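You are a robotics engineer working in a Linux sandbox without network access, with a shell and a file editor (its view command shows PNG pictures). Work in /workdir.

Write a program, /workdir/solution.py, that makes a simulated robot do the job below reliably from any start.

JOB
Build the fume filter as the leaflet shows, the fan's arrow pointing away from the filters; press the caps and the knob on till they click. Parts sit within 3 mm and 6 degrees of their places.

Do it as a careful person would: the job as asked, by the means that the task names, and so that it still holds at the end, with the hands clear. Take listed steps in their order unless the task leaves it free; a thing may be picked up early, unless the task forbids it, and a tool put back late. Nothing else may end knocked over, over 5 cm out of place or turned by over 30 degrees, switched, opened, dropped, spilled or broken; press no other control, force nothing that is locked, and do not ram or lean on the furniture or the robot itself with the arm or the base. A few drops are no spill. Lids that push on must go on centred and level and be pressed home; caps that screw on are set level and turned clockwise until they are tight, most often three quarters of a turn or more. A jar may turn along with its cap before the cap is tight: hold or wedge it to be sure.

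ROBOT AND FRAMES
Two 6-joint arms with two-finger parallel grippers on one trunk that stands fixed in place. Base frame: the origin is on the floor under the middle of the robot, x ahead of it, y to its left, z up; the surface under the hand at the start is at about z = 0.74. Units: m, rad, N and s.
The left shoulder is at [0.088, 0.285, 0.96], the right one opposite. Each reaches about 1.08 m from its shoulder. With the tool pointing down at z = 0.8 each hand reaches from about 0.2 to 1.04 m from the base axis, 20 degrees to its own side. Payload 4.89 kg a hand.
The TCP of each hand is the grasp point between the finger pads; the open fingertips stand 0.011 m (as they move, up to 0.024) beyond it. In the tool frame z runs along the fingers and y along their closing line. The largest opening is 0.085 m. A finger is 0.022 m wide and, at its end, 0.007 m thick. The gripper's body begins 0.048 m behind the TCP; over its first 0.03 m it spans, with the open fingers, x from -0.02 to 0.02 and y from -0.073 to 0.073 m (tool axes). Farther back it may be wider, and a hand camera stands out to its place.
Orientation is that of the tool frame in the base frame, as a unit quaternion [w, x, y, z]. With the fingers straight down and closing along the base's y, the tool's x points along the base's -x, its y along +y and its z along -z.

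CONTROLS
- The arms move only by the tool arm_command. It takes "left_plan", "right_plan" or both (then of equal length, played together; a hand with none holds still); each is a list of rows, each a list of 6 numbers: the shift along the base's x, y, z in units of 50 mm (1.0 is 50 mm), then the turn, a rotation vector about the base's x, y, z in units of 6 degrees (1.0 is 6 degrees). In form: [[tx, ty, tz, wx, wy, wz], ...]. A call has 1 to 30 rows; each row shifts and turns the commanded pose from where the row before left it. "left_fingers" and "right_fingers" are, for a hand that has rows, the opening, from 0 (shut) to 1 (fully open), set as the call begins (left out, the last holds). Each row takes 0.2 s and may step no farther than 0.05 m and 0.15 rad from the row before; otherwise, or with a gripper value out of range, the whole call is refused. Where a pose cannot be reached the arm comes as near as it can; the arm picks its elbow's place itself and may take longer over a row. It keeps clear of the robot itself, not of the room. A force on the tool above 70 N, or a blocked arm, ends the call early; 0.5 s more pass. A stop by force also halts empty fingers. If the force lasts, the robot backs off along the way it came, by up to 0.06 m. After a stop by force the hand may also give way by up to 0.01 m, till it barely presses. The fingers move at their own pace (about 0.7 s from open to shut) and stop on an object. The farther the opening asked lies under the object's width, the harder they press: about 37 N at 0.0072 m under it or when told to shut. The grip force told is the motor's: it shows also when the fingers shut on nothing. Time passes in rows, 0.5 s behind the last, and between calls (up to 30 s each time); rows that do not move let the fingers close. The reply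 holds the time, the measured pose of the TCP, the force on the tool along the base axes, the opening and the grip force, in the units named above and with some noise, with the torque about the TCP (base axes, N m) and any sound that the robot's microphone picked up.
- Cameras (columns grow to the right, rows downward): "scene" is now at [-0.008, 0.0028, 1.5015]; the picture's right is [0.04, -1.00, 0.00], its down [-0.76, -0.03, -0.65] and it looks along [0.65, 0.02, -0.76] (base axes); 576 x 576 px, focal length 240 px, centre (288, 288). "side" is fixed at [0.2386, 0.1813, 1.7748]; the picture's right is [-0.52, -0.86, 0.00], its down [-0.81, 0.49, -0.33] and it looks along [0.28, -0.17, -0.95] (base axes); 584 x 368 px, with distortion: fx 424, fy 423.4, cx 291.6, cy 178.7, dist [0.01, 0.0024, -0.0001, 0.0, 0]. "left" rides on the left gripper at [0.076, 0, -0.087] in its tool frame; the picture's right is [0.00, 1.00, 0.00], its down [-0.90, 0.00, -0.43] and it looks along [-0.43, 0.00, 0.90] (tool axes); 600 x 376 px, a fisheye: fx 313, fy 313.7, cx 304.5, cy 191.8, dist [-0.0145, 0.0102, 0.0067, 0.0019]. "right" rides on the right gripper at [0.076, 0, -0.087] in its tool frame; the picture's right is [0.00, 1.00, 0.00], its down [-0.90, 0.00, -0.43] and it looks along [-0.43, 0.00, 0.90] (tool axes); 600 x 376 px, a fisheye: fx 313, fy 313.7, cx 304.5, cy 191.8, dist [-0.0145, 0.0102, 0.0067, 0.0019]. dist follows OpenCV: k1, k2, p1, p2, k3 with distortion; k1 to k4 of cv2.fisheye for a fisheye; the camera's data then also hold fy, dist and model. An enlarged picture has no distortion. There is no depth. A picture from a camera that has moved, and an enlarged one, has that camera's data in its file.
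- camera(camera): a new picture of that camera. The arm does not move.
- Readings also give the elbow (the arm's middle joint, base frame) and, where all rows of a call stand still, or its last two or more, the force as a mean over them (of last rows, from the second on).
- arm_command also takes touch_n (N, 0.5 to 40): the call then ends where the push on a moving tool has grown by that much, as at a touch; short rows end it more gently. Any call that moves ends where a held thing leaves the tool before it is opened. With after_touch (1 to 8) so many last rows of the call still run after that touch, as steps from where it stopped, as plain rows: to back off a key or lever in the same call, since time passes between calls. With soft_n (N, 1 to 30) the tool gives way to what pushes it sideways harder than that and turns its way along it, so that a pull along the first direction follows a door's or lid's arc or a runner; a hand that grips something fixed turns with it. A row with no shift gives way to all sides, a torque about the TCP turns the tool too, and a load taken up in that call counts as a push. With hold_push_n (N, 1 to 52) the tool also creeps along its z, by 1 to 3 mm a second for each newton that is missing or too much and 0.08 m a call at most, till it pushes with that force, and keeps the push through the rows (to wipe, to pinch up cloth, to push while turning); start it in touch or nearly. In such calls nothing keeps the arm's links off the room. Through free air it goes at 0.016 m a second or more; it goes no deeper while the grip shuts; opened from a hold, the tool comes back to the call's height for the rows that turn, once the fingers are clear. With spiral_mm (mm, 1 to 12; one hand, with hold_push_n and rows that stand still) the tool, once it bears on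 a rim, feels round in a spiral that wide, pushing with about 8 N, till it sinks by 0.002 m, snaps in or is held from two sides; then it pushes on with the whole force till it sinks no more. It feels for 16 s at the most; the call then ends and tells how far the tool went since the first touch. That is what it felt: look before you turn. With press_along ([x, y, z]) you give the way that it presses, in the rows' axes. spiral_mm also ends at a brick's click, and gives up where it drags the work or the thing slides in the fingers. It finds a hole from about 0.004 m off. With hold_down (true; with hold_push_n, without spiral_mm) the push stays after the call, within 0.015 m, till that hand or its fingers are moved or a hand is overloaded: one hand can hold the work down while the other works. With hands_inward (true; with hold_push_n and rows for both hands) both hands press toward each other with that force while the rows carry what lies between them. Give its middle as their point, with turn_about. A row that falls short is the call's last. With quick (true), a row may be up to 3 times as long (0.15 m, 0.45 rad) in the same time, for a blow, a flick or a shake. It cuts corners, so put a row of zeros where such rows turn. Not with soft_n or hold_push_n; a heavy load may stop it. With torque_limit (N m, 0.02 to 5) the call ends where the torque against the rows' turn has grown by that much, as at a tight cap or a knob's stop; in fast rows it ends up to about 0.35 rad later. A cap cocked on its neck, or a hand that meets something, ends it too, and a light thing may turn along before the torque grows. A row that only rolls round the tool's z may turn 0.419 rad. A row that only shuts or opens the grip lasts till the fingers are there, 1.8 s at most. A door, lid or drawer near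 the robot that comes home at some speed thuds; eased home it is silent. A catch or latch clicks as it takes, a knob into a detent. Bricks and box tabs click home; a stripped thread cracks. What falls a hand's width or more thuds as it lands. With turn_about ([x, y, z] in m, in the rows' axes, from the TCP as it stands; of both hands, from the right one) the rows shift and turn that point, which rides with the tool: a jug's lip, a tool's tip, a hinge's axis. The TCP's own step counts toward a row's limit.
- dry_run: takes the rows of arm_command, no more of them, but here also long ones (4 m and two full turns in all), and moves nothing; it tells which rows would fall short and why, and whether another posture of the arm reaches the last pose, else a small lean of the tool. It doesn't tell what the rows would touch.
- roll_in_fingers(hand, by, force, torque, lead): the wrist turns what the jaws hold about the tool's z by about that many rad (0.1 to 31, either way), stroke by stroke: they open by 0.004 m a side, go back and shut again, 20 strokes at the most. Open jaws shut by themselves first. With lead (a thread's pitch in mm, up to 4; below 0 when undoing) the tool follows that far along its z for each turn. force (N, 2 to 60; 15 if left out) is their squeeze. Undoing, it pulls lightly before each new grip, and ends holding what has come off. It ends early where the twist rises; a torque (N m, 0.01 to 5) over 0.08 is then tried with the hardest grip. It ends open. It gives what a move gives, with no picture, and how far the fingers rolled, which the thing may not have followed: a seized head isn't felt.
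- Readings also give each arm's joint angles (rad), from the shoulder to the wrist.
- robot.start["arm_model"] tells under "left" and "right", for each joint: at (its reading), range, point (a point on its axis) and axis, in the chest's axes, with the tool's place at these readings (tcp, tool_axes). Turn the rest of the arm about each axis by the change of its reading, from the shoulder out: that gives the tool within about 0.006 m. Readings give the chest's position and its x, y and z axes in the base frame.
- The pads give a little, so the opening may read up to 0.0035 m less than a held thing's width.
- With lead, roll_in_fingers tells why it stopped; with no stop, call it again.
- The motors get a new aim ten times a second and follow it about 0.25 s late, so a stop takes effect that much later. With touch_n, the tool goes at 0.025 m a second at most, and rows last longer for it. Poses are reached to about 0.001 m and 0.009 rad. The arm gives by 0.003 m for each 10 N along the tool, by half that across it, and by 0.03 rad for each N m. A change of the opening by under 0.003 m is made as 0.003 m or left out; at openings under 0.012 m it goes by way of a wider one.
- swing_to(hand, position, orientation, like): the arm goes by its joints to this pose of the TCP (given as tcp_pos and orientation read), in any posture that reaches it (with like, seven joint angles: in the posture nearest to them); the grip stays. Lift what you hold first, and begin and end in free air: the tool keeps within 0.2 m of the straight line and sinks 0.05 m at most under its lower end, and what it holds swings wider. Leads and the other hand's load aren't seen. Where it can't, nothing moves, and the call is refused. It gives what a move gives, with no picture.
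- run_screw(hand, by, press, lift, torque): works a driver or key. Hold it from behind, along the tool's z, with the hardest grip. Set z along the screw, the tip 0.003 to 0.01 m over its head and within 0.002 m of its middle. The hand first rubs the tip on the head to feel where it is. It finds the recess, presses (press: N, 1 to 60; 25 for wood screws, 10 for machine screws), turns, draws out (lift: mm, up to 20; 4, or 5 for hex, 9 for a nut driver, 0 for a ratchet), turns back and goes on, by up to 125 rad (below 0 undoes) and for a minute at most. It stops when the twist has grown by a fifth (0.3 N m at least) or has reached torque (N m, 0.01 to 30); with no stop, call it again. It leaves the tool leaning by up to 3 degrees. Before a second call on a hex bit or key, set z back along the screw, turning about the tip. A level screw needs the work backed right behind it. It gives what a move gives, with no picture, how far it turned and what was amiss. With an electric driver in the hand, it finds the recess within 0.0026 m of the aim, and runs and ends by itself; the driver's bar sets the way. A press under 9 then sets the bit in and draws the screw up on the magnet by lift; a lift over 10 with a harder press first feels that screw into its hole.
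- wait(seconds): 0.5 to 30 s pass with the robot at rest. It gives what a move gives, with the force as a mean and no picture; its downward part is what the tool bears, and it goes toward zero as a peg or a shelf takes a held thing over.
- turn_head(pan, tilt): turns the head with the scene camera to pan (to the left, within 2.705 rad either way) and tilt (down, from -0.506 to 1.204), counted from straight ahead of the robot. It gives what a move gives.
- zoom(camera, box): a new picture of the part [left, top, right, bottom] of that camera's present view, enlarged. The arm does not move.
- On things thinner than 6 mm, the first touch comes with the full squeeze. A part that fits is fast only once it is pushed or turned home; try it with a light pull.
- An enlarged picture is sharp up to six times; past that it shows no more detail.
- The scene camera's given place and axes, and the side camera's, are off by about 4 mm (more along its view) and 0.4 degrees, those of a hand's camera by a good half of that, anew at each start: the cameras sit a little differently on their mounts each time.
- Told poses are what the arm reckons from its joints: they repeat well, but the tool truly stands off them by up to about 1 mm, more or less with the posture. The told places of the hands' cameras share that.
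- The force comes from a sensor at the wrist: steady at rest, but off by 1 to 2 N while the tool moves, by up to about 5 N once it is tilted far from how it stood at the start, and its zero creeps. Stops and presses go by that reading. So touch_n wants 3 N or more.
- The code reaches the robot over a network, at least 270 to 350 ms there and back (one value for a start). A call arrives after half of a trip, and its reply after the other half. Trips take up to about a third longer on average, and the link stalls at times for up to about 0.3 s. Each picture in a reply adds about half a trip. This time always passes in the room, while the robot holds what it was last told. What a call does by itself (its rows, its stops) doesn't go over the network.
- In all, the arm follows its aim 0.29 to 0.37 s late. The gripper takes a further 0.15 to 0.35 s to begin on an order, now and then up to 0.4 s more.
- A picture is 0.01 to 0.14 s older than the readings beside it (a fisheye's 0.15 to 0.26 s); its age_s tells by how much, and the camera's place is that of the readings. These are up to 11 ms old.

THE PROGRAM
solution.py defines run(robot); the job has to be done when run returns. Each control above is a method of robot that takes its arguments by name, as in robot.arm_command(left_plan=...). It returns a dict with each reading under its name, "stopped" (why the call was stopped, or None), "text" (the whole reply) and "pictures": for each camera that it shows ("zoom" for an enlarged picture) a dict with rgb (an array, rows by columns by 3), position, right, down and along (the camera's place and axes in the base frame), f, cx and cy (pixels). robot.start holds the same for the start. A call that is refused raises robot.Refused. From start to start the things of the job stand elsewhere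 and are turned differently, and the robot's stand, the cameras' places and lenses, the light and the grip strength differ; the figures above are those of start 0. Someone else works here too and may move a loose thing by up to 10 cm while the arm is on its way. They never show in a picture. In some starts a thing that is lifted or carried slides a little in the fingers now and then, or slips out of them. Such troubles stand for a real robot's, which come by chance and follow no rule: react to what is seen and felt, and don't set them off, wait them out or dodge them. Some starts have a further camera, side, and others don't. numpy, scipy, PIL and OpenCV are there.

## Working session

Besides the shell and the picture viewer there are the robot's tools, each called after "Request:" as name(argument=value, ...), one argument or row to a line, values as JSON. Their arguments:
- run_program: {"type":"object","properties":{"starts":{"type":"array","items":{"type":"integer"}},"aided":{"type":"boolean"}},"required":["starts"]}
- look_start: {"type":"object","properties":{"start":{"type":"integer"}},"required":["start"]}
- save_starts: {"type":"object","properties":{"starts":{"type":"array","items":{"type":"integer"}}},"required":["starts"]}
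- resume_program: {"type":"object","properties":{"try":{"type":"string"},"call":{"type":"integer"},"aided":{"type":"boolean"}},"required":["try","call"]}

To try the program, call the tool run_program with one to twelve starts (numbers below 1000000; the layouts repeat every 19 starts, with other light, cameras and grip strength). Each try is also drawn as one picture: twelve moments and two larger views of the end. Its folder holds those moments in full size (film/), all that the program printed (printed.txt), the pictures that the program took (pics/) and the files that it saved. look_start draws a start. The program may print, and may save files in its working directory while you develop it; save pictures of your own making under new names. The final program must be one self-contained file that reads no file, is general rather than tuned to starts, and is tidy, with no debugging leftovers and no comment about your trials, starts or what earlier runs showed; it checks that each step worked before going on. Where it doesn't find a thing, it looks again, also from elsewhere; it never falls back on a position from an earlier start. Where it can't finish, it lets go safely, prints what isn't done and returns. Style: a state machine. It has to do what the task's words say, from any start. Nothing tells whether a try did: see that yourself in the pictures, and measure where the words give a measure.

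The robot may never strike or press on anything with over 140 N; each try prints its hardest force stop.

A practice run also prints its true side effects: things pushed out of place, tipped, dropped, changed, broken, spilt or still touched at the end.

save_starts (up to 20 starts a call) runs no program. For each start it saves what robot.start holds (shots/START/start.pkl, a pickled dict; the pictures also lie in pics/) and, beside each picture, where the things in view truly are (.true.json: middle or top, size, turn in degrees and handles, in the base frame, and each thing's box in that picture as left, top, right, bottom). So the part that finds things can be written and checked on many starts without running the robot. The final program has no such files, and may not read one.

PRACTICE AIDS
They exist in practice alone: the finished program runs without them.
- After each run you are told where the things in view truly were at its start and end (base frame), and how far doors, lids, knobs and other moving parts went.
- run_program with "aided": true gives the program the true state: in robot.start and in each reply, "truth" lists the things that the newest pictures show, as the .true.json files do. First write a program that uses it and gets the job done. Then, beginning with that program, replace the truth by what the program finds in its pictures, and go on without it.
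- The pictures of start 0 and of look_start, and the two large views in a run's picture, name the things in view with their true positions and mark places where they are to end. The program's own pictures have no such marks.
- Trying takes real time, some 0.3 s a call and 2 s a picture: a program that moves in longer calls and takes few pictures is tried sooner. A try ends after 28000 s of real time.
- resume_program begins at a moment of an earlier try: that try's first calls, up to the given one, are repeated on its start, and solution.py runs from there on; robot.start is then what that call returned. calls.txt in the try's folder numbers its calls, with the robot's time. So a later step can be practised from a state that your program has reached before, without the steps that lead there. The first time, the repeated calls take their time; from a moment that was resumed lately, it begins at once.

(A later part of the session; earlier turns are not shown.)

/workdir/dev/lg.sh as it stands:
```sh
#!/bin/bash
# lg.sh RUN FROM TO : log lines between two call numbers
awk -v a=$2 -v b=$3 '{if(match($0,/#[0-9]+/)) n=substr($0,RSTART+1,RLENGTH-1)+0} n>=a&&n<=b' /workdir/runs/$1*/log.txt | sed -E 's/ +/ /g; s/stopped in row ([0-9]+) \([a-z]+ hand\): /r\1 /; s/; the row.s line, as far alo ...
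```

```bash
cd /workdir && dev/lg.sh 017_start120 236 302 220 | cut -c1-220 | head -70; ls runs/017_start120 | head -20
```

```text
 #236 626s l 7r [ 840.9 -129.7 901.3] F [-0.1 0.1 -0.2] o 19.2 
 #237 629s l 5r fingers=1.0 [ 840.9 -129.7 901.4] F [ 0.1 -0.2 -0.3] o 85.3 
 #238 630s l 1r [ 840.9 -129.7 901.4] F [-0.1 0. -0.5] o 85.3 
 fit#239 assembly s=2 q=0.71 [ 0.07 0.22 0.29 0.03 0.02 -0.03]
 fit#239 carbon cassette s=0.6 q=0.97 [-0.2 -0.25 -0.09 0.07 -0.12 0.03]
 fit#239 carbon cassette s=1 q=0.97 [-0.04 -0.26 -5.26 0.07 -0.21 0.04]
choose [7 carbon cassette] #239 630s cpu 101 
inspect [7 carbon cassette] #239 630s cpu 103 
 #240 636s l 12r fingers=1.0 [ 806.8 111.8 905.4] F [ 0.7 -0.1 0. ] o 85.3 
 fit#241 carbon cassette s=4 q=0.93 [ 0.16 -0.36 -0.1 0.04 0. -0.39]
 merit=0.93
approach [7 carbon cassette] #241 636s cpu 105 left cost 3.0 final True tilt 20 of carbon cassette at [ 857. 112. 789. 126. 128. 0.]
 #242 642s l 7r fingers=0.32 [ 834.5 111.4 869.8] F [ 0.5 0.2 0.7] o 26.5 
 #243 644s l 7r [ 833.6 111.2 869.9] F [ 0. 0. 0.9] o 26.5 
 settled 1 [-0.2 -0.61 -0.1 ] [ 0.13 0.08 -0.25]
 #244 648s l 11r touch_n=5 [ 833.7 111.4 833.3] F [ 0.5 0.5 0.4] o 26.5 
grip [7 carbon cassette] #244 648s cpu 105 
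 #245 650s l 5r fingers=0.0 [ 833.6 111.4 833.3] F [ 0.5 0.8 0.3] o 16.0 
 #246 652s l 1r [ 833.6 111.4 833.3] F [ 0.5 1. 0.5] o 16.0 
 INJECT 3
recover [7 carbon cassette] #249 652s cpu 105 height 37.4 at [ 857. 112. 829. -126. -128. -0.]
 #250 659s l 5r [ 833.4 111.6 903.5] F [-0.3 0.4 -0.1] o 0.0 
search [7 carbon cassette] #250 659s cpu 105 
 #251 664s l 13r fingers=1.0 [ 785.9 35.1 1044.1] F [ 0.1 -0.3 -1. ] o 85.3 
 #253 668s l 14r fingers=1.0 [ 856.3 153.6 1025.6] F [-0.1 -0.5 0.5] o 85.3 
 #255 675s l 25r fingers=1.0 [ 787.3 190.3 1044.4] F [ 0. -0.2 0.3] o 85.3 
 stock [ 857. 112. 829.] new: carbon cassette 0.77 [854, 112, 789, 0, 0, -89] gone: [] moved: []
choose [7 carbon cassette] #256 675s cpu 125 
 #257 702s l 17r [ 349.8 283.5 1169.9] F [-0.6 -0.2 -0.2] o 85.3 
inspect [7 carbon cassette] #257 702s cpu 127 
 #258 708s r 26r fingers=1.0 [ 822.3 111.5 904.6] F [ 0.4 -0.1 -0.9] o 85.3 
 fit#259 carbon cassette s=4 q=0.95 [ 0.67 1.64 -0.5 -0.03 -0.11 0.01]
 merit=0.95
choose [7 carbon cassette] #259 708s cpu 128 
 #260 718s r 26r [ 350.1 -555.6 1170. ] F [ 0.1 1.3 -0.7] o 85.3 
inspect [7 carbon cassette] #260 718s cpu 130 
 #261 723s l 19r fingers=1.0 [ 804.2 113.7 905. ] F [ 0.8 -0.1 0.2] o 85.3 
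 fit#262 carbon cassette s=4 q=0.94 [-0.78 -1.56 -0.14 0.08 0.01 -0.04]
 merit=0.94
choose [7 carbon cassette] #262 723s cpu 131 
 #263 732s l 19r [ 350.6 283.3 1169.8] F [ 0.4 -0.9 0.4] o 85.3 
inspect [7 carbon cassette] #263 732s cpu 133 
 #264 738s r 26r fingers=1.0 [ 821.6 111.7 905.1] F [-0.2 0. -0.5] o 85.3 
 fit#265 carbon cassette s=4 q=0.93 [ 1.02 1.54 -0.41 -0.03 -0.07 0.04]
 merit=0.93
choose [7 carbon cassette] #265 738s cpu 135 
 #266 748s r 26r [ 350.6 -556. 1170.2] F [-0.1 1.5 -0.7] o 85.3 
inspect [7 carbon cassette] #266 748s cpu 136 
 #267 753s l 19r fingers=1.0 [ 804.8 113.1 904.9] F [ 0.3 0.2 1. ] o 85.3 
 fit#268 carbon cassette s=4 q=0.95 [-0.49 -1.51 -0.39 0.06 -0.11 -0.04]
 merit=0.95
choose [7 carbon cassette] #268 753s cpu 137 
 #269 761s l 19r [ 350.1 284.1 1170.7] F [ 0. -0.1 -0.3] o 85.3 
inspect [7 carbon cassette] #269 761s cpu 139 
 #270 767s r 26r fingers=1.0 [ 822.1 111.4 904.6] F [-0.1 -0.2 -0.4] o 85.3 
 fit#271 carbon cassette s=4 q=0.94 [ 0.37 1.46 -0.48 -0.03 -0.03 0.05]
 merit=0.94
choose [7 carbon cassette] #271 767s cpu 141 
 #272 778s r 26r [ 350.9 -555.7 1170.4] F [ 0. 0.9 -0.9] o 85.3 
inspect [7 carbon cassette] #272 778s cpu 142 
 #273 782s l 19r fingers=1.0 [ 804.9 113.2 904.5] F [ 0.2 0.6 -0.3] o 85.3 
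 fit#274 carbon cassette s=4 q=0.92 [-1.42 -1.64 0.23 0.07 0.13 -0.05]
 merit=0.92
choose [7 carbon cassette] #274 782s cpu 144 
 #275 792s l 19r [ 350. 283.6 1169.9] F [-0.1 -0.8 0.3] o 85.3 
inspect [7 carbon cassette] #275 792s cpu 146 
 #276 798s r 26r fingers=1.0 [ 820.5 111.4 904.7] F [ 0.3 0. -0.4] o 85.3 
 fit#277 carbon cassette s=4 q=0.88 [ 3.18 2.03 -1.73 -0.02 -0.75 0.03]
 merit=0.88
choose [7 carbon cassette] #277 798s cpu 148 
calls.txt
film
film.png
fit0048_post4.jpg
fit0056_assembly6.jpg
fit0056_post0.6.jpg
fit0056_post4.jpg
fit0059_assembly1.5.jpg
fit0059_post0.6.jpg
fit0059_post4.jpg
fit0073_assembly2.jpg
fit0073_post0.6.jpg
fit0075_post4.jpg
fit0083_assembly6.jpg
fit0083_post0.6.jpg
fit0083_post4.jpg
fit0086_assembly1.5.jpg
fit0086_post0.6.jpg
fit0097_assembly2.jpg
fit0097_post0.6.jpg
```

```bash
cd /workdir && cat dev/src/30_arm.py
```

```text
# ---------------------------------------------------------------- arms

FULL_OPENING = 0.0853
WRIST_TO_TCP, WRIST_LINK, WRIST_OFFSET, ARM_LENGTH = 0.242, 0.1, 0.134, 0.817
HALF_TABLE = 0.64
CARRY_Z, CLEAR_Z = TABLE_Z + 0.135, TABLE_Z + 0.13
STILL = [0.0] * 6


def fingertip(opening):
    """How far the fingertips stand beyond the TCP."""
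    return 0.0244 - 0.057 + np.sqrt(0.057 ** 2 - (opening / 2 - 0.0053) ** 2)


def gripper_boxes(opening):
    """In the tool frame: the two pads and fingers, then the knuckles, the body, the wrist and the camera."""
    y, tip = opening / 2 / MM, fingertip(opening) / MM
    return ([box(-11, 11, s * y, s * (y + 7), tip - 38, tip) for s in (-1, 1)]
            + [box(-9, 9, s * (y + 7), s * (y + 13.2), tip - 40, tip - 6) for s in (-1, 1)]
            + [box(-19, 19, s * min(y, max(y - 14, 10)), s * (y + 32), -52, tip - 39) for s in (-1, 1)]
            + [box(-20, 20, -73, 73, -90, -50), box(-36, 36, -36, 36, -290, -76),
               box(30, 100, -15, 15, -120, -76), box(-59, -30, -18, 18, -120, -74)])


def upward(tool):
    """The steepest way up along the pads."""
    return unit(Z - tool[2, 1] * tool[:3, 1])


class Slipped(Exception):
    """The held part has left the fingers."""


class Arm:
    """An arm with its gripper and camera. load holds the boxes of what it carries, in the tool frame."""

    def __init__(self, robot, name):
        self.robot, self.name = robot, name
        self.side = 1 if name == "left" else -1
        self.shoulder = np.array(robot.start["chest position"]) + robot.start["arm_model"][name]["point"][0]
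        self.middle, self.keep_out, self.load, self.clicked = -0.07 * self.side, [], [], False
        self.read(robot.start)
        self.lens = robot.start["pictures"][name]
        self.mount = inverse(self.pose) @ camera_pose(self.lens)
        self.correction = np.eye(4)

    def read(self, reply):
        w, x, y, z = reply[self.name + "_orientation"]
        self.pose = pose(reply[self.name + "_tcp_pos"], Rotation.from_quat([x, y, z, w]).as_matrix())
        self.opening = reply[self.name + "_opening"]
        self.clicked |= any("heard" in line and ("snap" in line or "click" in line) for line in reply["text"].splitlines())
        if self.load and (self.opening < 0.001 or "left the tool" in str(reply["stopped"])):
            self.load = []
            raise Slipped
        return reply

    def posture(self, T):
        """For a tool pose: the reach that is left, the arm's heading, its last joint's angle and points along its wrist."""
        wrist = T[:3, 3] - WRIST_TO_TCP * T[:3, 2]
        out = wrist - self.shoulder
        pan = heading(out) + self.side * np.arcsin(WRIST_OFFSET / max(np.hypot(out[0], out[1]), 1.5 * WRIST_OFFSET))
        across = np.array([-np.sin(pan), np.cos(pan), 0])
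        link = unit(np.cross(T[:3, 2], across))
        span = np.linalg.norm(out - WRIST_LINK * link + self.side * WRIST_OFFSET * across)
        roll = np.arctan2(link @ -T[:3, 1], -link @ T[:3, 0])
        housing = wrist - WRIST_LINK * link + self.side * np.linspace(-0.04, 0.2, 7)[:, None] * across
        return ARM_LENGTH - span, pan, roll, housing

    def reaches(self, T, spare=0.006):
        """Whether the arm can take a pose with its wrist over the table, beyond whose end a wall may stand."""
        left, _, roll, housing = self.posture(T)
        return spare < left < 0.52 and abs(roll) < 2.9 and self.side * (housing[-1, 1] - self.middle) < HALF_TABLE

    @property
    def rest(self):
        return pose([0.35, self.middle + 0.42 * self.side, 1.17], DOWN)

    def way(self, start, goal):
        """Poses from start to goal, a row apart, turning the way round that the last joint allows."""
        tilts = [swing(-Z, T[:3, 2]) for T in (start, goal)]
        yaws = [heading(-turn(-t) @ T[:3, 0]) for t, T in zip(tilts, (start, goal))]
        allowed = sum(self.posture(goal)[1:3]) - sum(self.posture(start)[1:3])
        spin = allowed + wrap(yaws[1] - yaws[0] - allowed)
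        angle = np.hypot(spin, np.linalg.norm(tilts[1] - tilts[0])) * 1.1
        count = int(max(np.linalg.norm(goal[:3, 3] - start[:3, 3]) / 0.045, angle / 0.14)) + 1
        return [pose(start[:3, 3] + s * (goal[:3, 3] - start[:3, 3]),
                     turn(tilts[0] + s * (tilts[1] - tilts[0])) @ turn((yaws[0] + s * spin) * Z) @ DOWN)
                for s in np.arange(1, count + 1) / count]

    def aloft(self, T):
        """The nearest pose within reach in which gripper and load clear all that stands on the table."""
        points = corners(gripper_boxes(0.02) + self.load)
        T = shifted(T, max(CARRY_Z - apply(T, points)[:, 2].min(), 0) * Z)
        for _ in range(80):
            left, _, _, housing = self.posture(T)
            if self.side * (housing[-1, 1] - self.middle) > HALF_TABLE:
                T = shifted(T, -3 * MM * self.side * Y)
            elif left < 0.004 or distance(apply(T, points), self.keep_out) < 0.012:
                T = shifted(T, 3 * MM * level(self.shoulder - T[:3, 3]))
            else:
                break
        return T

    def hover(self, tool):
        """The pose above a grasp from which the fingers come down by feel."""
        heights = np.linspace(max(0.035, CLEAR_Z - tool[2, 3]), 0.035, 8)
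        poses = [shifted(tool, height * upward(tool)) for height in heights]
        return next((T for T in poses if self.reaches(T)), poses[-1])

    def play(self, steps, opening=None, **options):
        """Runs rows given as shift (m) and turn (rad); tells whether a stop ended them."""
        steps = np.array(steps, float)
        shifts = np.diff(np.round(np.cumsum(steps[:, :3], 0), 4), axis=0, prepend=0)
        rows = np.c_[shifts / 0.05, np.degrees(steps[:, 3:]) / 6].tolist()
        if opening is not None:
            options[self.name + "_fingers"] = float(np.clip(opening / FULL_OPENING, 0, 1))
        for first in range(0, len(rows), 30):
            if self.read(self.robot.arm_command(**{self.name + "_plan": rows[first:first + 30]}, **options))["stopped"]:
                return True
        return False

    def move(self, *goals, opening=None, **options):
        path = [self.pose]
        for goal in goals:
            path += self.way(path[-1], goal)
        return self.play([difference(b, a) for a, b in zip(path, path[1:])] + [STILL] * 2, opening, **options)

    def travel(self, goal, opening=None):
        """Goes up, across and down to the goal; tells whether it got there."""
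        for _ in range(2):
            up, over = self.aloft(self.pose), self.aloft(goal)
            stopped = self.move(up, up, *[self.aloft(T) for T in self.way(up, over)], over, goal, opening=opening)
            if stopped or near(self.pose, goal, 4 * MM, 0.04):
                return not stopped
        return False

    def park(self):
        if not near(self.pose, self.aloft(self.rest), 0.03, 0.1):
            self.travel(self.aloft(self.rest))

    def shift(self, d, step=0.04, **options):
        count = int(np.linalg.norm(d) / step) + 1
        return self.play([np.r_[np.asarray(d) / count, 0, 0, 0]] * count + [STILL], **options)

    def fingers(self, opening):
        """Sets the opening and waits till the fingers stand."""
        self.play([STILL] * 5, opening)
        for _ in range(4):
            before = self.opening
            self.play([STILL])
            if abs(self.opening - before) < 0.3 * MM:
                break

    def settle(self, goal, point, rise, within=0.2 * MM, angle=0.003):
        """Brings a point of the tool frame exactly over its place at the goal pose.

        The arm leaves out very small steps, so each correction is made as the end of a larger one, rise higher up.
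        """
        for attempt in range(10):
            if not near(self.pose, goal, 0.012, 0.05):
                return
            spin = difference(goal, self.pose)[3:]
            turning = np.abs(spin) > np.array([0.008, 0.008, angle]) * (1 + attempt / 8)
            spin = spin * turning
            miss = apply(goal, point) - self.pose[:3, 3] - turn(spin) @ self.pose[:3, :3] @ point
            moving = np.r_[np.abs(miss[:2]) > within * (1 + attempt / 8), False]
            if not (moving.any() or turning.any()):
                return
            away = np.r_[moving * 10 * MM * np.array([-1, self.side, 0]), turning * np.array([0.04, 0.04, 0.09])]
            back = np.r_[miss * moving - away[:3], turn_of(turn(spin) @ turn(-away[3:]))]
            count = int(rise / 0.04) + 1
            up, down = np.r_[rise * Z, 0, 0, 0] / count, np.r_[(miss[2] - rise) * Z, 0, 0, 0] / count
            self.play([up] * count + [away, STILL, back, STILL] + [down] * count + [STILL])

    def facing(self, target, eye):
        """A tool pose near eye in which the camera looks at the target, with the tool as upright as can be."""
        for _ in range(40):
            options = []
            for yaw in np.radians(np.arange(-120, 121, 15)):
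                R = turn(yaw * Z) @ DOWN
                lean = swing(R @ self.mount[:3, :3] @ unit(Z - 0.1 * Y), unit(target - eye))
                T = pose(eye - turn(lean) @ R @ self.mount[:3, 3], turn(lean) @ R)
                if self.reaches(T, 0.02):
                    options.append((np.linalg.norm(lean) + 0.12 * abs(yaw), T))
            if options:
                return min(options, key=lambda option: option[0])[1]
            eye = eye + 0.015 * level(np.array([0.5, self.middle + 0.2 * self.side, 0]) - eye)
        return self.pose

    def eye(self, T=None):
        return (self.pose if T is None else T) @ self.mount @ self.correction

    def pixels(self, points):
        """Where points lie in the hand camera's whole (fisheye) picture."""
        local = apply(inverse(self.eye()), points)
        radius = np.maximum(np.hypot(local[:, 0], local[:, 1]), 1e-9)
        theta = np.arctan2(radius, local[:, 2])
        return local[:, :2] * (self.lens["f"] * theta / radius)[:, None] + [self.lens["cx"], self.lens["cy"]]

    def look(self, points, margin=0.0):
        """An enlarged picture of the part of the view that holds these points, with a margin around them."""
        height, width = self.lens["rgb"].shape[:2]
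        around = (np.reshape(points, (-1, 1, 3)) + margin * np.array(AXES)).reshape(-1, 3)
        reply = self.robot.zoom(camera=self.name, box=square_around(self.pixels(around), width, height))
        return Picture(reply["pictures"]["zoom"], self, placed(self.pose, gripper_boxes(self.opening)))
```

```bash
cd /workdir && dev/lg.sh 017_start115 336 446 200 | grep -v "^ #" | cut -c1-200 | head -70; cat dev/zm.py; cat dev/t3.py; cat dev/cases.py
```

```text
recover [9 end grille] #338 851s cpu 127 height 123.5 at [711. 223. 916. -0. -0. 60.]
search [9 end grille] #339 858s cpu 127 
 stock [ 711. 223. 916.] new: end grille 0.73 [679, 209, 752, -80, -78, -63] | cap 0.79 [675, 317, 756, 0, 0, 0] | cap 0.56 [640, 383, 756, 0, 0, 0] gone: [] moved: []
choose [9 end grille] #345 872s cpu 153 
inspect [9 end grille] #345 872s cpu 156 
 fit#347 end grille s=4 q=0.98 [-0.17 0.08 0.62 0.29 0.14 0.04]
 merit=0.98
approach [9 end grille] #347 905s cpu 159 left cost 0.6 final Drag tilt 10 of end grille at [679. 209. 752. -79. -78. -63.]
 settled 0 [ 0.36 -0.21 -0.2 ] [-0.22 -0.04 -0.4 ]
drag [9 end grille] #350 919s cpu 159 
search [9 end grille] #352 925s cpu 159 
 stock [ 639. 209. 752.] new: end grille 0.77 [653, 209, 752, -77, 81, 59] gone: [] moved: []
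choose [9 end grille] #358 939s cpu 178 
inspect [9 end grille] #358 939s cpu 180 
 fit#360 end grille s=4 q=0.87 [-0.6 0.15 0.53 0.22 0.28 -0.1 ]
 merit=0.87
approach [9 end grille] #360 966s cpu 182 left cost 0.9 final Drag tilt 10 of end grille at [652. 209. 752. -76. 81. 60.]
 settled 1 [ 0.04 0.41 -0.2 ] [ 0.27 -0.16 0.01]
drag [9 end grille] #364 982s cpu 182 
search [9 end grille] #366 988s cpu 183 
 stock [ 612. 209. 752.] new: end grille 0.72 [631, 210, 751, 56, -61, 72] gone: [] moved: []
choose [9 end grille] #372 1000s cpu 196 
inspect [9 end grille] #372 1000s cpu 197 
 fit#374 end grille s=4 q=0.97 [-0.15 -0.11 0.72 -0.18 0.67 -0.16]
 merit=0.97
approach [9 end grille] #374 1019s cpu 200 left cost 1.1 final Drag tilt 10 of end grille at [631. 210. 752. 56. -61. 71.]
 settled 0 [ 0.12 -0.31 0. ] [ 0.1 0.14 -0.26]
drag [9 end grille] #377 1033s cpu 200 
search [9 end grille] #379 1039s cpu 200 
 stock [ 591. 210. 752.] new: end grille 0.78 [613, 211, 752, -83, -77, -65] gone: [] moved: [('cap', [0, 0, 0, 0, 0, 0])]
choose [9 end grille] #385 1053s cpu 215 
inspect [9 end grille] #385 1053s cpu 216 
 fit#387 end grille s=4 q=0.87 [-0.28 -0.11 0.35 0.22 0.11 0.1 ]
 merit=0.87
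approach [9 end grille] #387 1073s cpu 217 left cost 0.5 final Drag tilt 10 of end grille at [613. 211. 752. -83. -77. -65.]
 settled 0 [ 0.33 -0.14 -0.3 ] [-0.06 -0.08 -0.14]
drag [9 end grille] #390 1085s cpu 217 
search [9 end grille] #392 1091s cpu 217 
 stock [ 573. 211. 752.] new: end grille 0.76 [605, 212, 752, 55, -61, 72] gone: [] moved: []
choose [9 end grille] #398 1104s cpu 232 
inspect [9 end grille] #398 1104s cpu 234 
 fit#400 end grille s=4 q=0.86 [-0.48 0.23 0.7 -0.07 0.15 -0.02]
 merit=0.86
approach [9 end grille] #400 1128s cpu 237 left cost 0.9 final Drag tilt 0 of end grille at [605. 212. 753. 55. -61. 71.]
 settled 1 [-0.07 0.01 -0.3 ] [-0.41 0.24 0.16]
drag [9 end grille] #404 1144s cpu 237 
search [9 end grille] #406 1150s cpu 237 
 stock [ 565. 212. 753.] new: end grille 0.70 [604, 212, 752, -83, -77, -66] gone: [] moved: []
choose [9 end grille] #412 1162s cpu 250 
inspect [9 end grille] #412 1162s cpu 252 
 fit#414 end grille s=4 q=0.75 [ 0.19 0.39 -0.69 0.01 0.09 0.03]
 merit=0.75
approach [9 end grille] #414 1181s cpu 255 left cost 1.5 final Drag tilt 0 of end grille at [605. 212. 751. -83. -77. -66.]
 settled 0 [ 0.36 0.53 0. ] [-0.23 0.34 0. ]
drag [9 end grille] #417 1195s cpu 255 
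search [9 end grille] #419 1201s cpu 255 
 stock [ 567. 199. 751.] new: end grille 0.68 [597, 209, 752, 60, 58, -77] gone: [] moved: []
choose [9 end grille] #425 1213s cpu 270 
inspect [9 end grille] #425 1213s cpu 272 
 fit#427 end grille s=4 q=0.97 [-0.1 0.18 0.48 -0.07 0.53 -0.07]
 merit=0.97
approach [9 end grille] #427 1233s cpu 274 left cost 2.5 final Drag tilt 10 of end grille at [597. 209. 753. 60. 58. -77.]
 settled 0 [ 0.03 0.24 0.1 ] [ 0.25 0.04 -0.22]
drag [9 end grille] #430 1247s cpu 274 
search [9 end grille] #432 1252s cpu 275 
 stock [ 566. 184. 753.] new: end grille 0.77 [596, 209, 752, -80, -80, -63] gone: [] moved: []
choose [9 end grille] #438 1266s cpu 287 
inspect [9 end grille] #438 1266s cpu 288 
 fit#440 end grille s=4 q=0.96 [-0.14 0.6 0.24 -0.56 -0.25 -0.12]
 merit=0.96
"""zm.py RUN cols size gamma calls... : montage of the zoom pictures taken in these calls (or the next zoom after)"""
import sys,glob,os
sys.path.insert(0,'/workdir/dev')
from mont import *
d=glob.glob(f'/workdir/runs/{sys.argv[1]}*')[0]
zs=sorted(glob.glob(d+'/pics/*_zoom.png'),key=lambda f:int(os.path.basename(f).split('_')[0]))
calls=[int(l.split()[0]) for l in open(d+'/calls.txt') if l.split()[-1]=='zoom']
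ims=[]
for a in sys.argv[5:]:
    if a[0]=='f': fs=sorted(glob.glob(f'{d}/fit{int(a[1:]):04d}_*')); ims+=fs; continue
    n,f=next((n,f) for n,f in zip(calls,zs) if n>=int(a)); im=cv2.imread(f); cv2.putText(im,str(n),(4,30),0,1,(0,0,255),2); ims.append(im)
mont(ims,'/workdir/pics/m.png',int(sys.argv[2]),int(sys.argv[3]),float(sys.argv[4]))
from reg import *
def desc(m): 
    t=m.start@m.grasp.tool
    return f"{m.part.shape.name} {m.arm.name} cost {m.cost:.1f} final {m.final} hand {bool(m.onward)} w {m.grasp.width*1e3:.0f} z {t[:3,2].round(2)} y {t[:3,1].round(2)} goal {None if m.goal is None else show(m.goal).round()}"
want={('016_start104',61)}
for c in [c for c in all_cases('016*') if (c['run'],c['n']) in want][int(sys.argv[1])::2]:
    job,P=replay(c); t=time.time()
    parts=job.strays() or [p for p in job.loose if p.shape is job.shape and np.linalg.norm(p.pose[:2,3]-c['centre'][:2])<.15]
    print('   strays',[p.shape.name for p in job.strays()],desc(job.easiest(parts)),f'{time.time()-t:.0f}s',flush=True)
    t=time.time(); print('   drag',desc(job.planner(parts[0]).dragged(job.free_spot(parts[0]))),f'{time.time()-t:.0f}s',flush=True)
"""cases.py : lists all searches of the runs: (run, call, centre, reach, shape, what was found then)"""
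from lab import *
import re
NAME={v.name:v for v in SH.values()}
def searches(run):
    L=open(f'/workdir/runs/{run}/log.txt').read().split('\n'); out=[]; carried=None; prev=''
    for i,l in enumerate(L):
        m=re.match(r'(\w+) \[(\d+) ?(.*?)\] #(\d+)',l)
        if not m: continue
        st,k,name,n=m.groups()
        if st=='choose': carried=None
        if st=='approach': at=np.array([float(x) for x in l[l.rindex('[')+1:l.rindex(']')].replace('-',' -').split()])
        if st=='grip': carried=at[:3]*MM
        if st=='inspect': carried='insp'
        if st=='search':
            s=next((x for x in L[i:i+30] if x.startswith('   stock')),None)
            if s:
                c=np.array([float(x) for x in s[s.index('[')+1:s.index(']')].replace('-',' -').split()])*MM
                found=[(a,float(b),np.array(eval(c_))) for a,b,c_ in re.findall(r'(?:new: |\| )([a-z ]+) ([\d.]+) (\[.*?\])',s)]
                out.append(dict(run=run,n=int(n),centre=c,shape=NAME[name],found=found,carried=carried,prev=prev))
        prev=st
    return out
def load(case):
    job=job_at(case['run'],case['n']); pics,_=run_pics(case['run'],range(case['n'],case['n']+9)); P=[pics[k] for k in sorted(pics) if k>case['n']][:3]
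    if isinstance(case['carried'],np.ndarray) and not job.exact:
        job.loose.remove(min((p for p in job.loose if p.shape is case['shape']),key=lambda p:np.linalg.norm(p.pose[:3,3]-case['carried'])))
    return job,P
def all_cases(pat='01[4-9]*'):
    return [c for d in sorted(glob.glob('/workdir/runs/'+pat)) if os.path.exists(d+'/log.txt') for c in searches(os.path.basename(d))]
if __name__=='__main__':
    for c in all_cases():
        if c['prev'] in('recover','check','grip'): print(c['run'][2:].replace('start',''),c['n'],c['prev'][:3],c['shape'].name.split()[-1],(c['centre'][:2]*1000).astype(int),[(a.split()[-1],b,p.tolist()) for a,b,p in c['found']])
```

```bash
cd /workdir && python3 dev/zm.py 017_start115 3 400 1 342 346 359 373 399 439 && dev/lg.sh 017_start115 347 353 200; dev/lg.sh 017_start115 400 407 200; cat dev/lab.py | head -80; cat dev/src/10_models.py
```

```text
 fit#347 end grille s=4 q=0.98 [-0.17 0.08 0.62 0.29 0.14 0.04]
 merit=0.98
approach [9 end grille] #347 905s cpu 159 left cost 0.6 final Drag tilt 10 of end grille at [679. 209. 752. -79. -78. -63.]
 #348 912s l 7r fingers=0.0 [ 679.4 202.2 869.8] F [-0.7 -1.1 0. ] o 0.0 
 settled 0 [ 0.36 -0.21 -0.2 ] [-0.22 -0.04 -0.4 ]
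 #349 917s l 24r touch_n=5 [ 679. 202.4 780.7] F [-0.9 -1.2 0.8] o 0.0 r24 TOUCH 
 #350 919s l 2r [ 679. 202.3 781.8] F [-1.1 -0.9 0.3] o 0.0 
drag [9 end grille] #350 919s cpu 159 
 #351 922s l 14r _push_n=5 s_along=[ 0 0 -1] [ 639.9 202.6 781.8] F [ 1.8 1.2 4.5] o 0.0 
 #352 925s l 6r [ 638.9 202.3 819.1] F [-0.4 -1.3 -0.6] o 0.0 
search [9 end grille] #352 925s cpu 159 
 #353 931s l 26r fingers=1.0 [ 567.5 132.4 1044.4] F [-0.8 -1.2 0.2] o 85.3 
 fit#400 end grille s=4 q=0.86 [-0.48 0.23 0.7 -0.07 0.15 -0.02]
 merit=0.86
approach [9 end grille] #400 1128s cpu 237 left cost 0.9 final Drag tilt 0 of end grille at [605. 212. 753. 55. -61. 71.]
 #401 1134s l 8r fingers=0.0 [ 604.1 211.2 869.9] F [-0.6 -0.9 0.1] o 0.0 
 #402 1136s l 7r [ 604.5 211.9 869.7] F [-1.2 -0.2 0.9] o 0.0 
 settled 1 [-0.07 0.01 -0.3 ] [-0.41 0.24 0.16]
 #403 1142s l 25r touch_n=5 [ 604.4 211.8 781.4] F [-0.8 -0.4 0.9] o 0.0 r25 TOUCH 
 #404 1144s l 2r [ 604.3 211.7 782.3] F [-1.1 -0.9 0. ] o 0.0 
drag [9 end grille] #404 1144s cpu 237 
 #405 1147s l 14r _push_n=5 s_along=[ 0 0 -1] [ 564.1 211.5 771.1] F [-0.6 -0.6 -0.3] o 0.0 
 #406 1150s l 6r [ 564. 211.5 810.5] F [-0.6 -0.8 -0.8] o 0.0 
search [9 end grille] #406 1150s cpu 237 
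 #407 1153s l 14r fingers=1.0 [ 492.9 135.4 1044.5] F [-0.3 -0.3 0. ] o 85.3 
"""dev helpers: load sources, data, draw overlays"""
import glob,pickle,json,sys,os
for f in sorted(glob.glob('/workdir/dev/src/[0-7]*.py')): exec(compile(open(f).read(),f,'exec'),globals())
sys.path.insert(0,'/workdir/dev')
from mont import mont
np.set_printoptions(precision=2,suppress=True,linewidth=160)
class Cam:
    def __init__(s): s.correction=np.eye(4)
def load8(path):
    d=pickle.load(open(path,'rb')); cams={n:Cam() for n in('left','right',None)}
    for p in d['pics']:
        p['pic']=Picture(p['data'],cams[p['hand']],placed(p['tool'],gripper_boxes(p['opening'])) if p['hand'] else [])
    d['cams']=cams
    return d
def draw(pic,items,gamma=0.7,up=1):
    im=(255*(pic.rgb[...,::-1]/255)**gamma).astype(np.uint8).copy()
    if up!=1: im=cv2.resize(im,None,fx=up,fy=up,interpolation=cv2.INTER_CUBIC)
    for it in items:
        shape,T=it[:2]; others=it[2] if len(it)>2 else ()
        pts,al,out,sh,_=outline(shape,T,pic,others)
        if not len(pts): continue
        a=(pic.project(pts-al*0.6)+.5)*up-.5; b=(pic.project(pts+al*0.6)+.5)*up-.5
        for p,q in zip(a,b): cv2.line(im,tuple((p*16).astype(int).tolist()),tuple((q*16).astype(int).tolist()),(255,0,255),1,cv2.LINE_AA,4)
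    return im
def show(T): return np.r_[T[:3,3]*1000,np.degrees(turn_of(T[:3,:3]))]
def dimfit(builder,D,free,groups,widths,spread,cam_sig=(1e-9,1e-9),others=(),verbose=True):
    """groups: list of dict(T,pics,cam); joint fit of dims, poses, camera corrections"""
    n=len(free)
    for g in groups: g.setdefault('T0',g['T'].copy())
    for width in np.array(widths)*MM:
        S=builder(D); dE=[]
        for k in free:
            for eps in(1e-3,-1e-3):
                E2=builder({**D,k:D[k]+eps}).edges
                if E2.shape==S.edges.shape: dE.append((E2-S.edges)/eps); break
            else: dE.append(S.edges*0)
        dE=np.array(dE).reshape(n,*S.edges.shape)
        N=n+12*len(groups); H=np.zeros((N,N)); b=np.zeros(N); H[:n,:n]+=np.eye(n)/2.0**2; res=[]
        for gi,g in enumerate(groups):
            sl=np.r_[np.arange(n),n+12*gi+np.arange(12)]
            st=np.diag(1/np.square(list(g.get('spread',spread))+[cam_sig[0]]*3+[cam_sig[1]]*3))
            T=g['T']; c=g['cam'].correction
            gone=np.r_[T[:3,3]-g['T0'][:3,3],turn_of(T[:3,:3]@g['T0'][:3,:3].T),c[:3,3],turn_of(c[:3,:3])]*np.r_[np.ones(6),np.ones(6)*(cam_sig[0]>1e-8)]
            H[np.ix_(sl[n:],sl[n:])]+=st; b[sl[n:]]-=st@gone
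            for pic in g['pics']:
                J,offs,ws,sc=probe(S,T,pic,g.get('others',others),np.diag([width]*3+[0]*3))
                if not len(J): continue
                _,_,out,_,keep=outline(S,T,pic,g.get('others',others))
                Jd=np.stack([((dE[i][keep,:3]@T[:3,:3].T+dE[i][keep,12:13]*out)*J[:,:3]).sum(1) for i in range(n)],1) if n else np.zeros((len(J),0))
                J=np.c_[Jd,J]
                ag=ws/(1+(offs/np.hypot(1.2,width*sc)[:,None])**2)**2; bi=ag.argmax(1); r_=np.arange(len(J))
                off,w=offs[r_,bi],ag[r_,bi]/np.hypot(.8,.3*MM*sc)**2
                H[np.ix_(sl,sl)]+=J.T@(J*w[:,None]); b[sl]+=J.T@(w*off); res.append(np.c_[off,w])
        x=np.linalg.solve(H,b)
        for i,k in enumerate(free): D[k]+=x[i]
        for gi,g in enumerate(groups):
            s=x[n+12*gi:n+12*gi+12]; g['T']=nudged(g['T'],s[:6]); g['cam'].correction=g['cam'].correction@pose(s[6:9],turn(s[9:]))
    sd=np.sqrt(np.diag(np.linalg.inv(H)))[:n]; res=np.vstack(res)
    if verbose: print(' '.join(f'{k}={D[k]:.2f}({s:.2f})' for k,s in zip(free,sd)),'| median px',np.median(np.abs(res[:,0])).round(2))
def run_pics(run,nums=None):
    """Pictures of a run's zooms (hand cameras), with the corrections of its first snapshot"""
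    d=glob.glob(f'/workdir/runs/{run}*')[0]; snap=pickle.load(open(sorted(glob.glob(d+'/snap*.pkl'))[0],'rb'))
    zs=sorted(glob.glob(d+'/pics/*_zoom.json'),key=lambda f:int(os.path.basename(f).split('_')[0]))
    calls=[int(l.split()[0]) for l in open(d+'/calls.txt') if l.split()[-1]=='zoom']
    hand,o,state={}, {}, ('l',85)
    import re
    lines={int(m.group(1)):(m.group(2),float(m.group(3))) for m in (re.match(r'\s+#(\d+) \d+s ([lr]) .* o ([\d.]+)',l) for l in open(d+'/log.txt')) if m}
    out={}
    for n,f in zip(calls,zs):
        if nums is not None and n not in nums: continue
        data=json.load(open(f)); data['rgb']=cv2.imread(f[:-4]+'png')[...,::-1]
        if len(data['rgb'])!=600: continue
        h,op=lines[max(k for k in lines if k<n)]; a=snap['arms'][h=='r']; cam=Cam(); cam.correction=a[0]
        out[n]=Picture(data,cam,placed(camera_pose(data)@inverse(a[3]),gripper_boxes(op/1000)))
    return out,snap
SH=dict(BASE=BASE, POST=POST, LID=LID, SCREEN=SCREEN, PLEATED=PLEATED, CARBON=CARBON, FAN=FAN, GRILLE=GRILLE, WINDOW=WINDOW, CAP=CAP, KNOB=KNOB)
class FakeRobot:
    class Refused(Exception): pass
    def __init__(s): s.start=pickle.load(open('/workdir/shots/0/start.pkl','rb'))
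def job_at(run,n):
# ---------------------------------------------------------------- models of the parts (mm)

# Colours as log(red / green), log(green / blue), their tolerance, and the least and most brightness.
COLOURS = {"wood": (0.14, 0.23, 0.16, 60, 300), "black": (0.0, 0.0, 0.25, -50, 100),
           "white": (-0.02, 0.0, 0.13, 110, 400), "glass": (-0.03, 0.12, 0.25, 40, 300),
           "blue": (-0.4, -0.47, 0.36, 25, 300), "yellow": (0.15, 1.1, 0.55, 50, 300),
           "red": (0.97, -0.08, 0.45, 40, 300), "teal": (-0.85, 0.0, 0.5, 25, 300),
           "orange": (0.64, 0.65, 0.33, 60, 300), "hole": (0.0, 0.0, 3.0, -50, 115)}
OWN = -1


# An edge sample is a row: its point, half its length, the normals of the two faces that meet there, the radius
# of the rounding, whether it gets darker (-1) or brighter (1) outward, and the colour on its inner side.

def edge(point, half, face, other, radius=0, shade=0, colour=None):
    return np.r_[point * MM, half * MM, face, other, radius * MM, shade, list(COLOURS).index(colour) if colour else OWN]


def straight(a, b, face, other, step=8, **looks):
    a, b = np.array(a, float), np.array(b, float)
    count = int(np.linalg.norm(b - a) / step) + 1
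    return [edge(a + (b - a) * (i + 0.5) / count, (b - a) / count * 0.4, face, other, **looks) for i in range(count)]


def polygon(points, z, face=Z, **looks):
    """The edges along an anticlockwise line of points in a level face."""
    return [row for a, b in zip(points, points[1:])
            for row in straight((*a, z), (*b, z), face, unit(np.cross([*np.subtract(b, a), 0], Z)), **looks)]


def frame(x0, x1, y0, y1, z, face=Z, radius=0, **looks):
    x0, x1, y0, y1 = x0 + radius, x1 - radius, y0 + radius, y1 - radius
    return polygon([(x0, y0), (x1, y0), (x1, y1), (x0, y1), (x0, y0)], z - radius * face[2], face, radius=radius, **looks)


def uprights(x, y, half, z0, z1, radius):
    """The upright edges of a square bar with rounded corners, which is round where radius is half."""
    return [row for a, b in itertools.product((-X, X), (-Y, Y)) for p in [np.array([x, y, 0]) + (half - radius) * (a + b)]
            for row in straight(p + z0 * Z, p + z1 * Z, a, b, radius=radius)]


def ring(x, y, z, radius, face=Z, count=8, **looks):
    around = [turn(Z * 2 * np.pi * (i + 0.5) / count) @ X for i in range(count)]
    return [edge(np.array([x, y, z]) + radius * d, np.cross(Z, d) * radius * 1.5 / count, face, d, **looks) for d in around]


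def marks(points, face, colour):
    """Spots whose colour tells which way round a part lies."""
    return [np.r_[np.array(point) * MM, face, list(COLOURS).index(colour)] for point in points]


def turned(edges, R):
    edges = np.array(edges)
    edges[:, :12] = (edges[:, :12].reshape(-1, 4, 3) @ R.T).reshape(-1, 12)
    return list(edges)


@dataclass(eq=False)
class Shape:
    """A kind of part about its middle, z up. folds: how often it looks the same in a turn about z (0: round)."""
    name: str
    size: tuple
    colour: str
    boxes: list
    edges: np.ndarray
    folds: int
    reversible: bool = False
    marks: tuple = ()

    def __post_init__(self):
        self.half = np.array(self.size) * MM / 2
        self.edges, self.marks = np.array(self.edges), np.reshape(self.marks, (-1, 7))
        self.edges[self.edges[:, 14] == OWN, 14] = list(COLOURS).index(self.colour)


RODS = [(x, y) for x in (-100, 100) for y in (-50, 50)]
PLATE, POST_TOP, LID_TOP, ROD_TOP = 12, 94, 100, 108.2
SHAFT, COLLAR_TOP, SHAFT_TOP = (74, -92), 22, 31.5
RIBS = box(-80, 80, -46, 46, 0, 19)
OVER_BASE = [box(-118, 118, -68, 68, 0, 300), box(-10, 100, -112, -68, 0, 300)]


def base_shape():
    edges = frame(-118, 118, -68, 68, PLATE, Z, 1.5) + frame(-118, 118, -68, 68, 0, -Z, 1.5)
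    edges = [row for row in edges if not (row[1] < -60 * MM and -14 * MM < row[0] < 104 * MM)]
    edges += [row for row in frame(-10, 100, -112, -68, 20, Z, 1.5) if row[1] < -72 * MM]
    edges += frame(-5, 95, -108, -72, 20.3, shade=-1, colour="white")
    edges += ring(*SHAFT, SHAFT_TOP, 2.4) + ring(*SHAFT, COLLAR_TOP, 6, colour="white")
    boxes = [box(-117, 117, -67, 67, 0, PLATE - 1), box(-9, 99, -111, -69, 0, 19), RIBS,
             box(SHAFT[0] - 2, SHAFT[0] + 2, SHAFT[1] - 2, SHAFT[1] + 2, 20, SHAFT_TOP - 1)]
    for x, y in RODS:
        edges += uprights(x, y, 2.45, 30, 106, 2.45) + ring(x, y, ROD_TOP, 1.5)
        boxes.append(box(x - 1.8, x + 1.8, y - 1.8, y + 1.8, PLATE, ROD_TOP - 1))
    for x, s in itertools.product((-58.5, -20.5, 11.5, 43.5), (-1, 1)):
        edges += straight((x + 6 * s, -36, 20), (x + 6 * s, 36, 20), Z, s * X, 12, shade=-1)
    return Shape("base", (236, 136, 0), "black", boxes, edges, 1)


def leaflet_shape():
    """Known by the line where it stands on the table; it leans back from there and faces the robot within 30 degrees."""
    edges = polygon([(0, 210), (0, -210)], 0) + polygon([(0, -210), (0, 210)], 0, colour="wood")
    boxes = [box(z * 0.55 - 20, 320 - z * 0.55, -220, 220, z - 30, z) for z in range(30, 271, 30)]
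    return Shape("leaflet", (30, 420, 0), "white", boxes, edges, 6)


def post_shape():
    side = polygon([(5.1, -2.8), (5.1, 2.8)], 41, step=3)
    for z, face in ((41, Z), (-41, -Z)):
        for line in ([(10, -8.7), (10, -3.5)], [(10, 3.5), (10, 8.7)], [(8.3, 3.1), (9.8, 3.1)], [(9.8, -3.1), (8.3, -3.1)],
                     [(5.6, 3.6), (7.2, 5.1)], [(7.2, -5.1), (5.6, -3.6)]):
            side += polygon(line, z, face, step=3)
    side += polygon([(5.1, -2.8), (5.1, 2.8)], -41, -Z, step=3)
    for s in (-1, 1):
        side += straight((10, 3.1 * s, -41), (10, 3.1 * s, 41), X, -s * Y, 14)
    edges = [row for k in range(4) for row in turned(side, turn(k * np.pi / 2 * Z))] + uprights(0, 0, 10, -41, 41, 1.2)
    edges += ring(0, 0, 41, 2.85, shade=1, colour="black") + ring(0, 0, -41, 2.85, -Z, shade=1, colour="black")
    return Shape("post", (20, 20, 82), "white", [box(-9.7, 9.7, -9.7, 9.7, -41, 41)], edges, 4, True)


def slab_shape(name, size, colour, cut=0, drawing=(), spots=()):
    """A cassette or panel, thin along x; cut is how far its corners are cut off."""
    x, y, z = np.array(size) / 2
    edges = list(drawing)
    for s, t in itertools.product((-1, 1), repeat=2):
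        edges += straight((s * x, cut - y, t * z), (s * x, y - cut, t * z), t * Z, s * X)
        edges += straight((s * x, t * y, cut - z), (s * x, t * y, z - cut), t * Y, s * X)
        edges += straight((-x, s * (y - cut), t * z), (x, s * (y - cut), t * z), t * Z, unit(s * Y + t * Z * (cut > 0)), 2.4)
        if cut:
            edges += straight((-x, s * y, t * (z - cut)), (x, s * y, t * (z - cut)), s * Y, unit(s * Y + t * Z), 2.4)
    boxes = [box(-x, x, cut - y, y - cut, -z, z)] + [box(-x, x, -y, y, cut - z, z - cut)] * (cut > 0)
    return Shape(name, size, colour, boxes, edges, 1 if drawing else 2, not drawing, spots)


def lid_shape():
    edges = frame(-112, 112, -62, 62, -8) + frame(-112, 112, -62, 62, -14, -Z)
    edges += frame(-38, 38, -7, 7, 13.5, Z, 0.7, colour="black", step=4)
    edges += [row for x, y in RODS for row in ring(x, y, -8, 3.4, colour="black")]
    return Shape("lid", (224, 124, 28), "teal", [box(-112, 112, -62, 62, -14, -8), box(-37.5, 37.5, -6.5, 6.5, -8, 13)], edges, 2)


def button_shape(name, radius, height, colour):
    """A knurled cap or knob with a bevelled top and a bore from below."""
    h, inner = height / 2, radius * 0.68
    edges = ring(0, 0, h, radius - 1.35, count=16) + ring(0, 0, h - 1.6, radius - 0.15, count=24)
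    edges += ring(0, 0, -h, radius - 0.15, -Z, 24) + uprights(0, 0, radius - 0.1, -h, h - 1.6, radius - 0.1)
    boxes = [B for a in (0, np.pi / 4) for B in placed(pose(R=turn(a * Z)), [box(-inner, inner, -inner, inner, -h, h)])]
    spots = marks([(0, 0, h)], Z, colour) + marks([(0, 0, -h)], -Z, "hole")
    return Shape(name, (2 * radius, 2 * radius, height), colour, boxes, edges, 0, False, spots)


ARROW = polygon([(-10, -5), (0, -5), (0, -13), (11, 0), (0, 13), (0, 5), (-10, 5), (-10, -5)], 40.2,
                step=4, shade=-1, colour="white")
ARROW_SPOTS = (marks([(-3, 0, 40), (2.3, 7, 40), (2.3, -7, 40)], Z, "white") + marks([(-2.3, 8, 40), (-2.3, -8, 40)], Z, "red")
               + marks([(0, 0, -40)], -Z, "red") + marks([(0, 43, 0)], Y, "red") + marks([(0, -43, 0)], -Y, "red"))
BASE, LEAFLET, POST, LID = base_shape(), leaflet_shape(), post_shape(), lid_shape()
BOARD = Shape("tray", (320, 270, 9), "wood", [box(-160, 160, -135, 135, -4.5, 4.5)], frame(-159.8, 159.8, -134.8, 134.8, 4.5), 2)
SCREEN = slab_shape("dust screen", (10, 86, 80), "blue")
PLEATED = slab_shape("pleated filter", (22, 86, 80), "white")
CARBON = slab_shape("carbon cassette", (16, 86, 80), "yellow")
FAN = slab_shape("fan", (25, 86, 80), "red", drawing=ARROW, spots=ARROW_SPOTS)
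GRILLE = slab_shape("end grille", (5, 88, 81), "teal", 2)
WINDOW = slab_shape("side window", (5, 188, 81), "glass", 2)
CAP = button_shape("cap", 8, 14, "orange")
KNOB = button_shape("knob", 10.9, 17, "white")


def place(x, y, z, across=False):
    return pose(np.array([x, y, z]) * MM, turn(across * np.pi / 2 * Z))


def assembly(parts):
    """The base with the parts on it as one shape; of those only the posts and the lid sit firmly enough to measure by."""
    edges, boxes = list(BASE.edges), list(BASE.boxes)
    for shape, T in parts:
        if shape in (POST, LID):
            edges += [np.r_[row[:3] + T[:3, 3], row[3:]] for row in turned(shape.edges, T[:3, :3])]
        if shape is not WINDOW:
            boxes += placed(T, shape.boxes)
    return Shape("assembly", BASE.size, BASE.colour, boxes, edges, 1)


# The leaflet's steps: each part and where its middle belongs on the base.
STEPS = ([(POST, place(x, y, PLATE + 41)) for x, y in RODS]
         + [(shape, place(x, 0, PLATE + 40))
            for shape, x in ((SCREEN, -71.5), (PLEATED, -39.5), (CARBON, -4.5), (CARBON, 27.5), (FAN, 64))]
         + [(GRILLE, place(x, 0, PLATE + 40.5)) for x in (-100, 100)]
         + [(WINDOW, place(0, y, PLATE + 40.5, across=True)) for y in (-50, 50)]
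         + [(LID, place(0, 0, POST_TOP + 14))]
         + [(CAP, place(x, y, LID_TOP + 7)) for x, y in RODS]
         + [(KNOB, place(*SHAFT, COLLAR_TOP + 8.5))])
```

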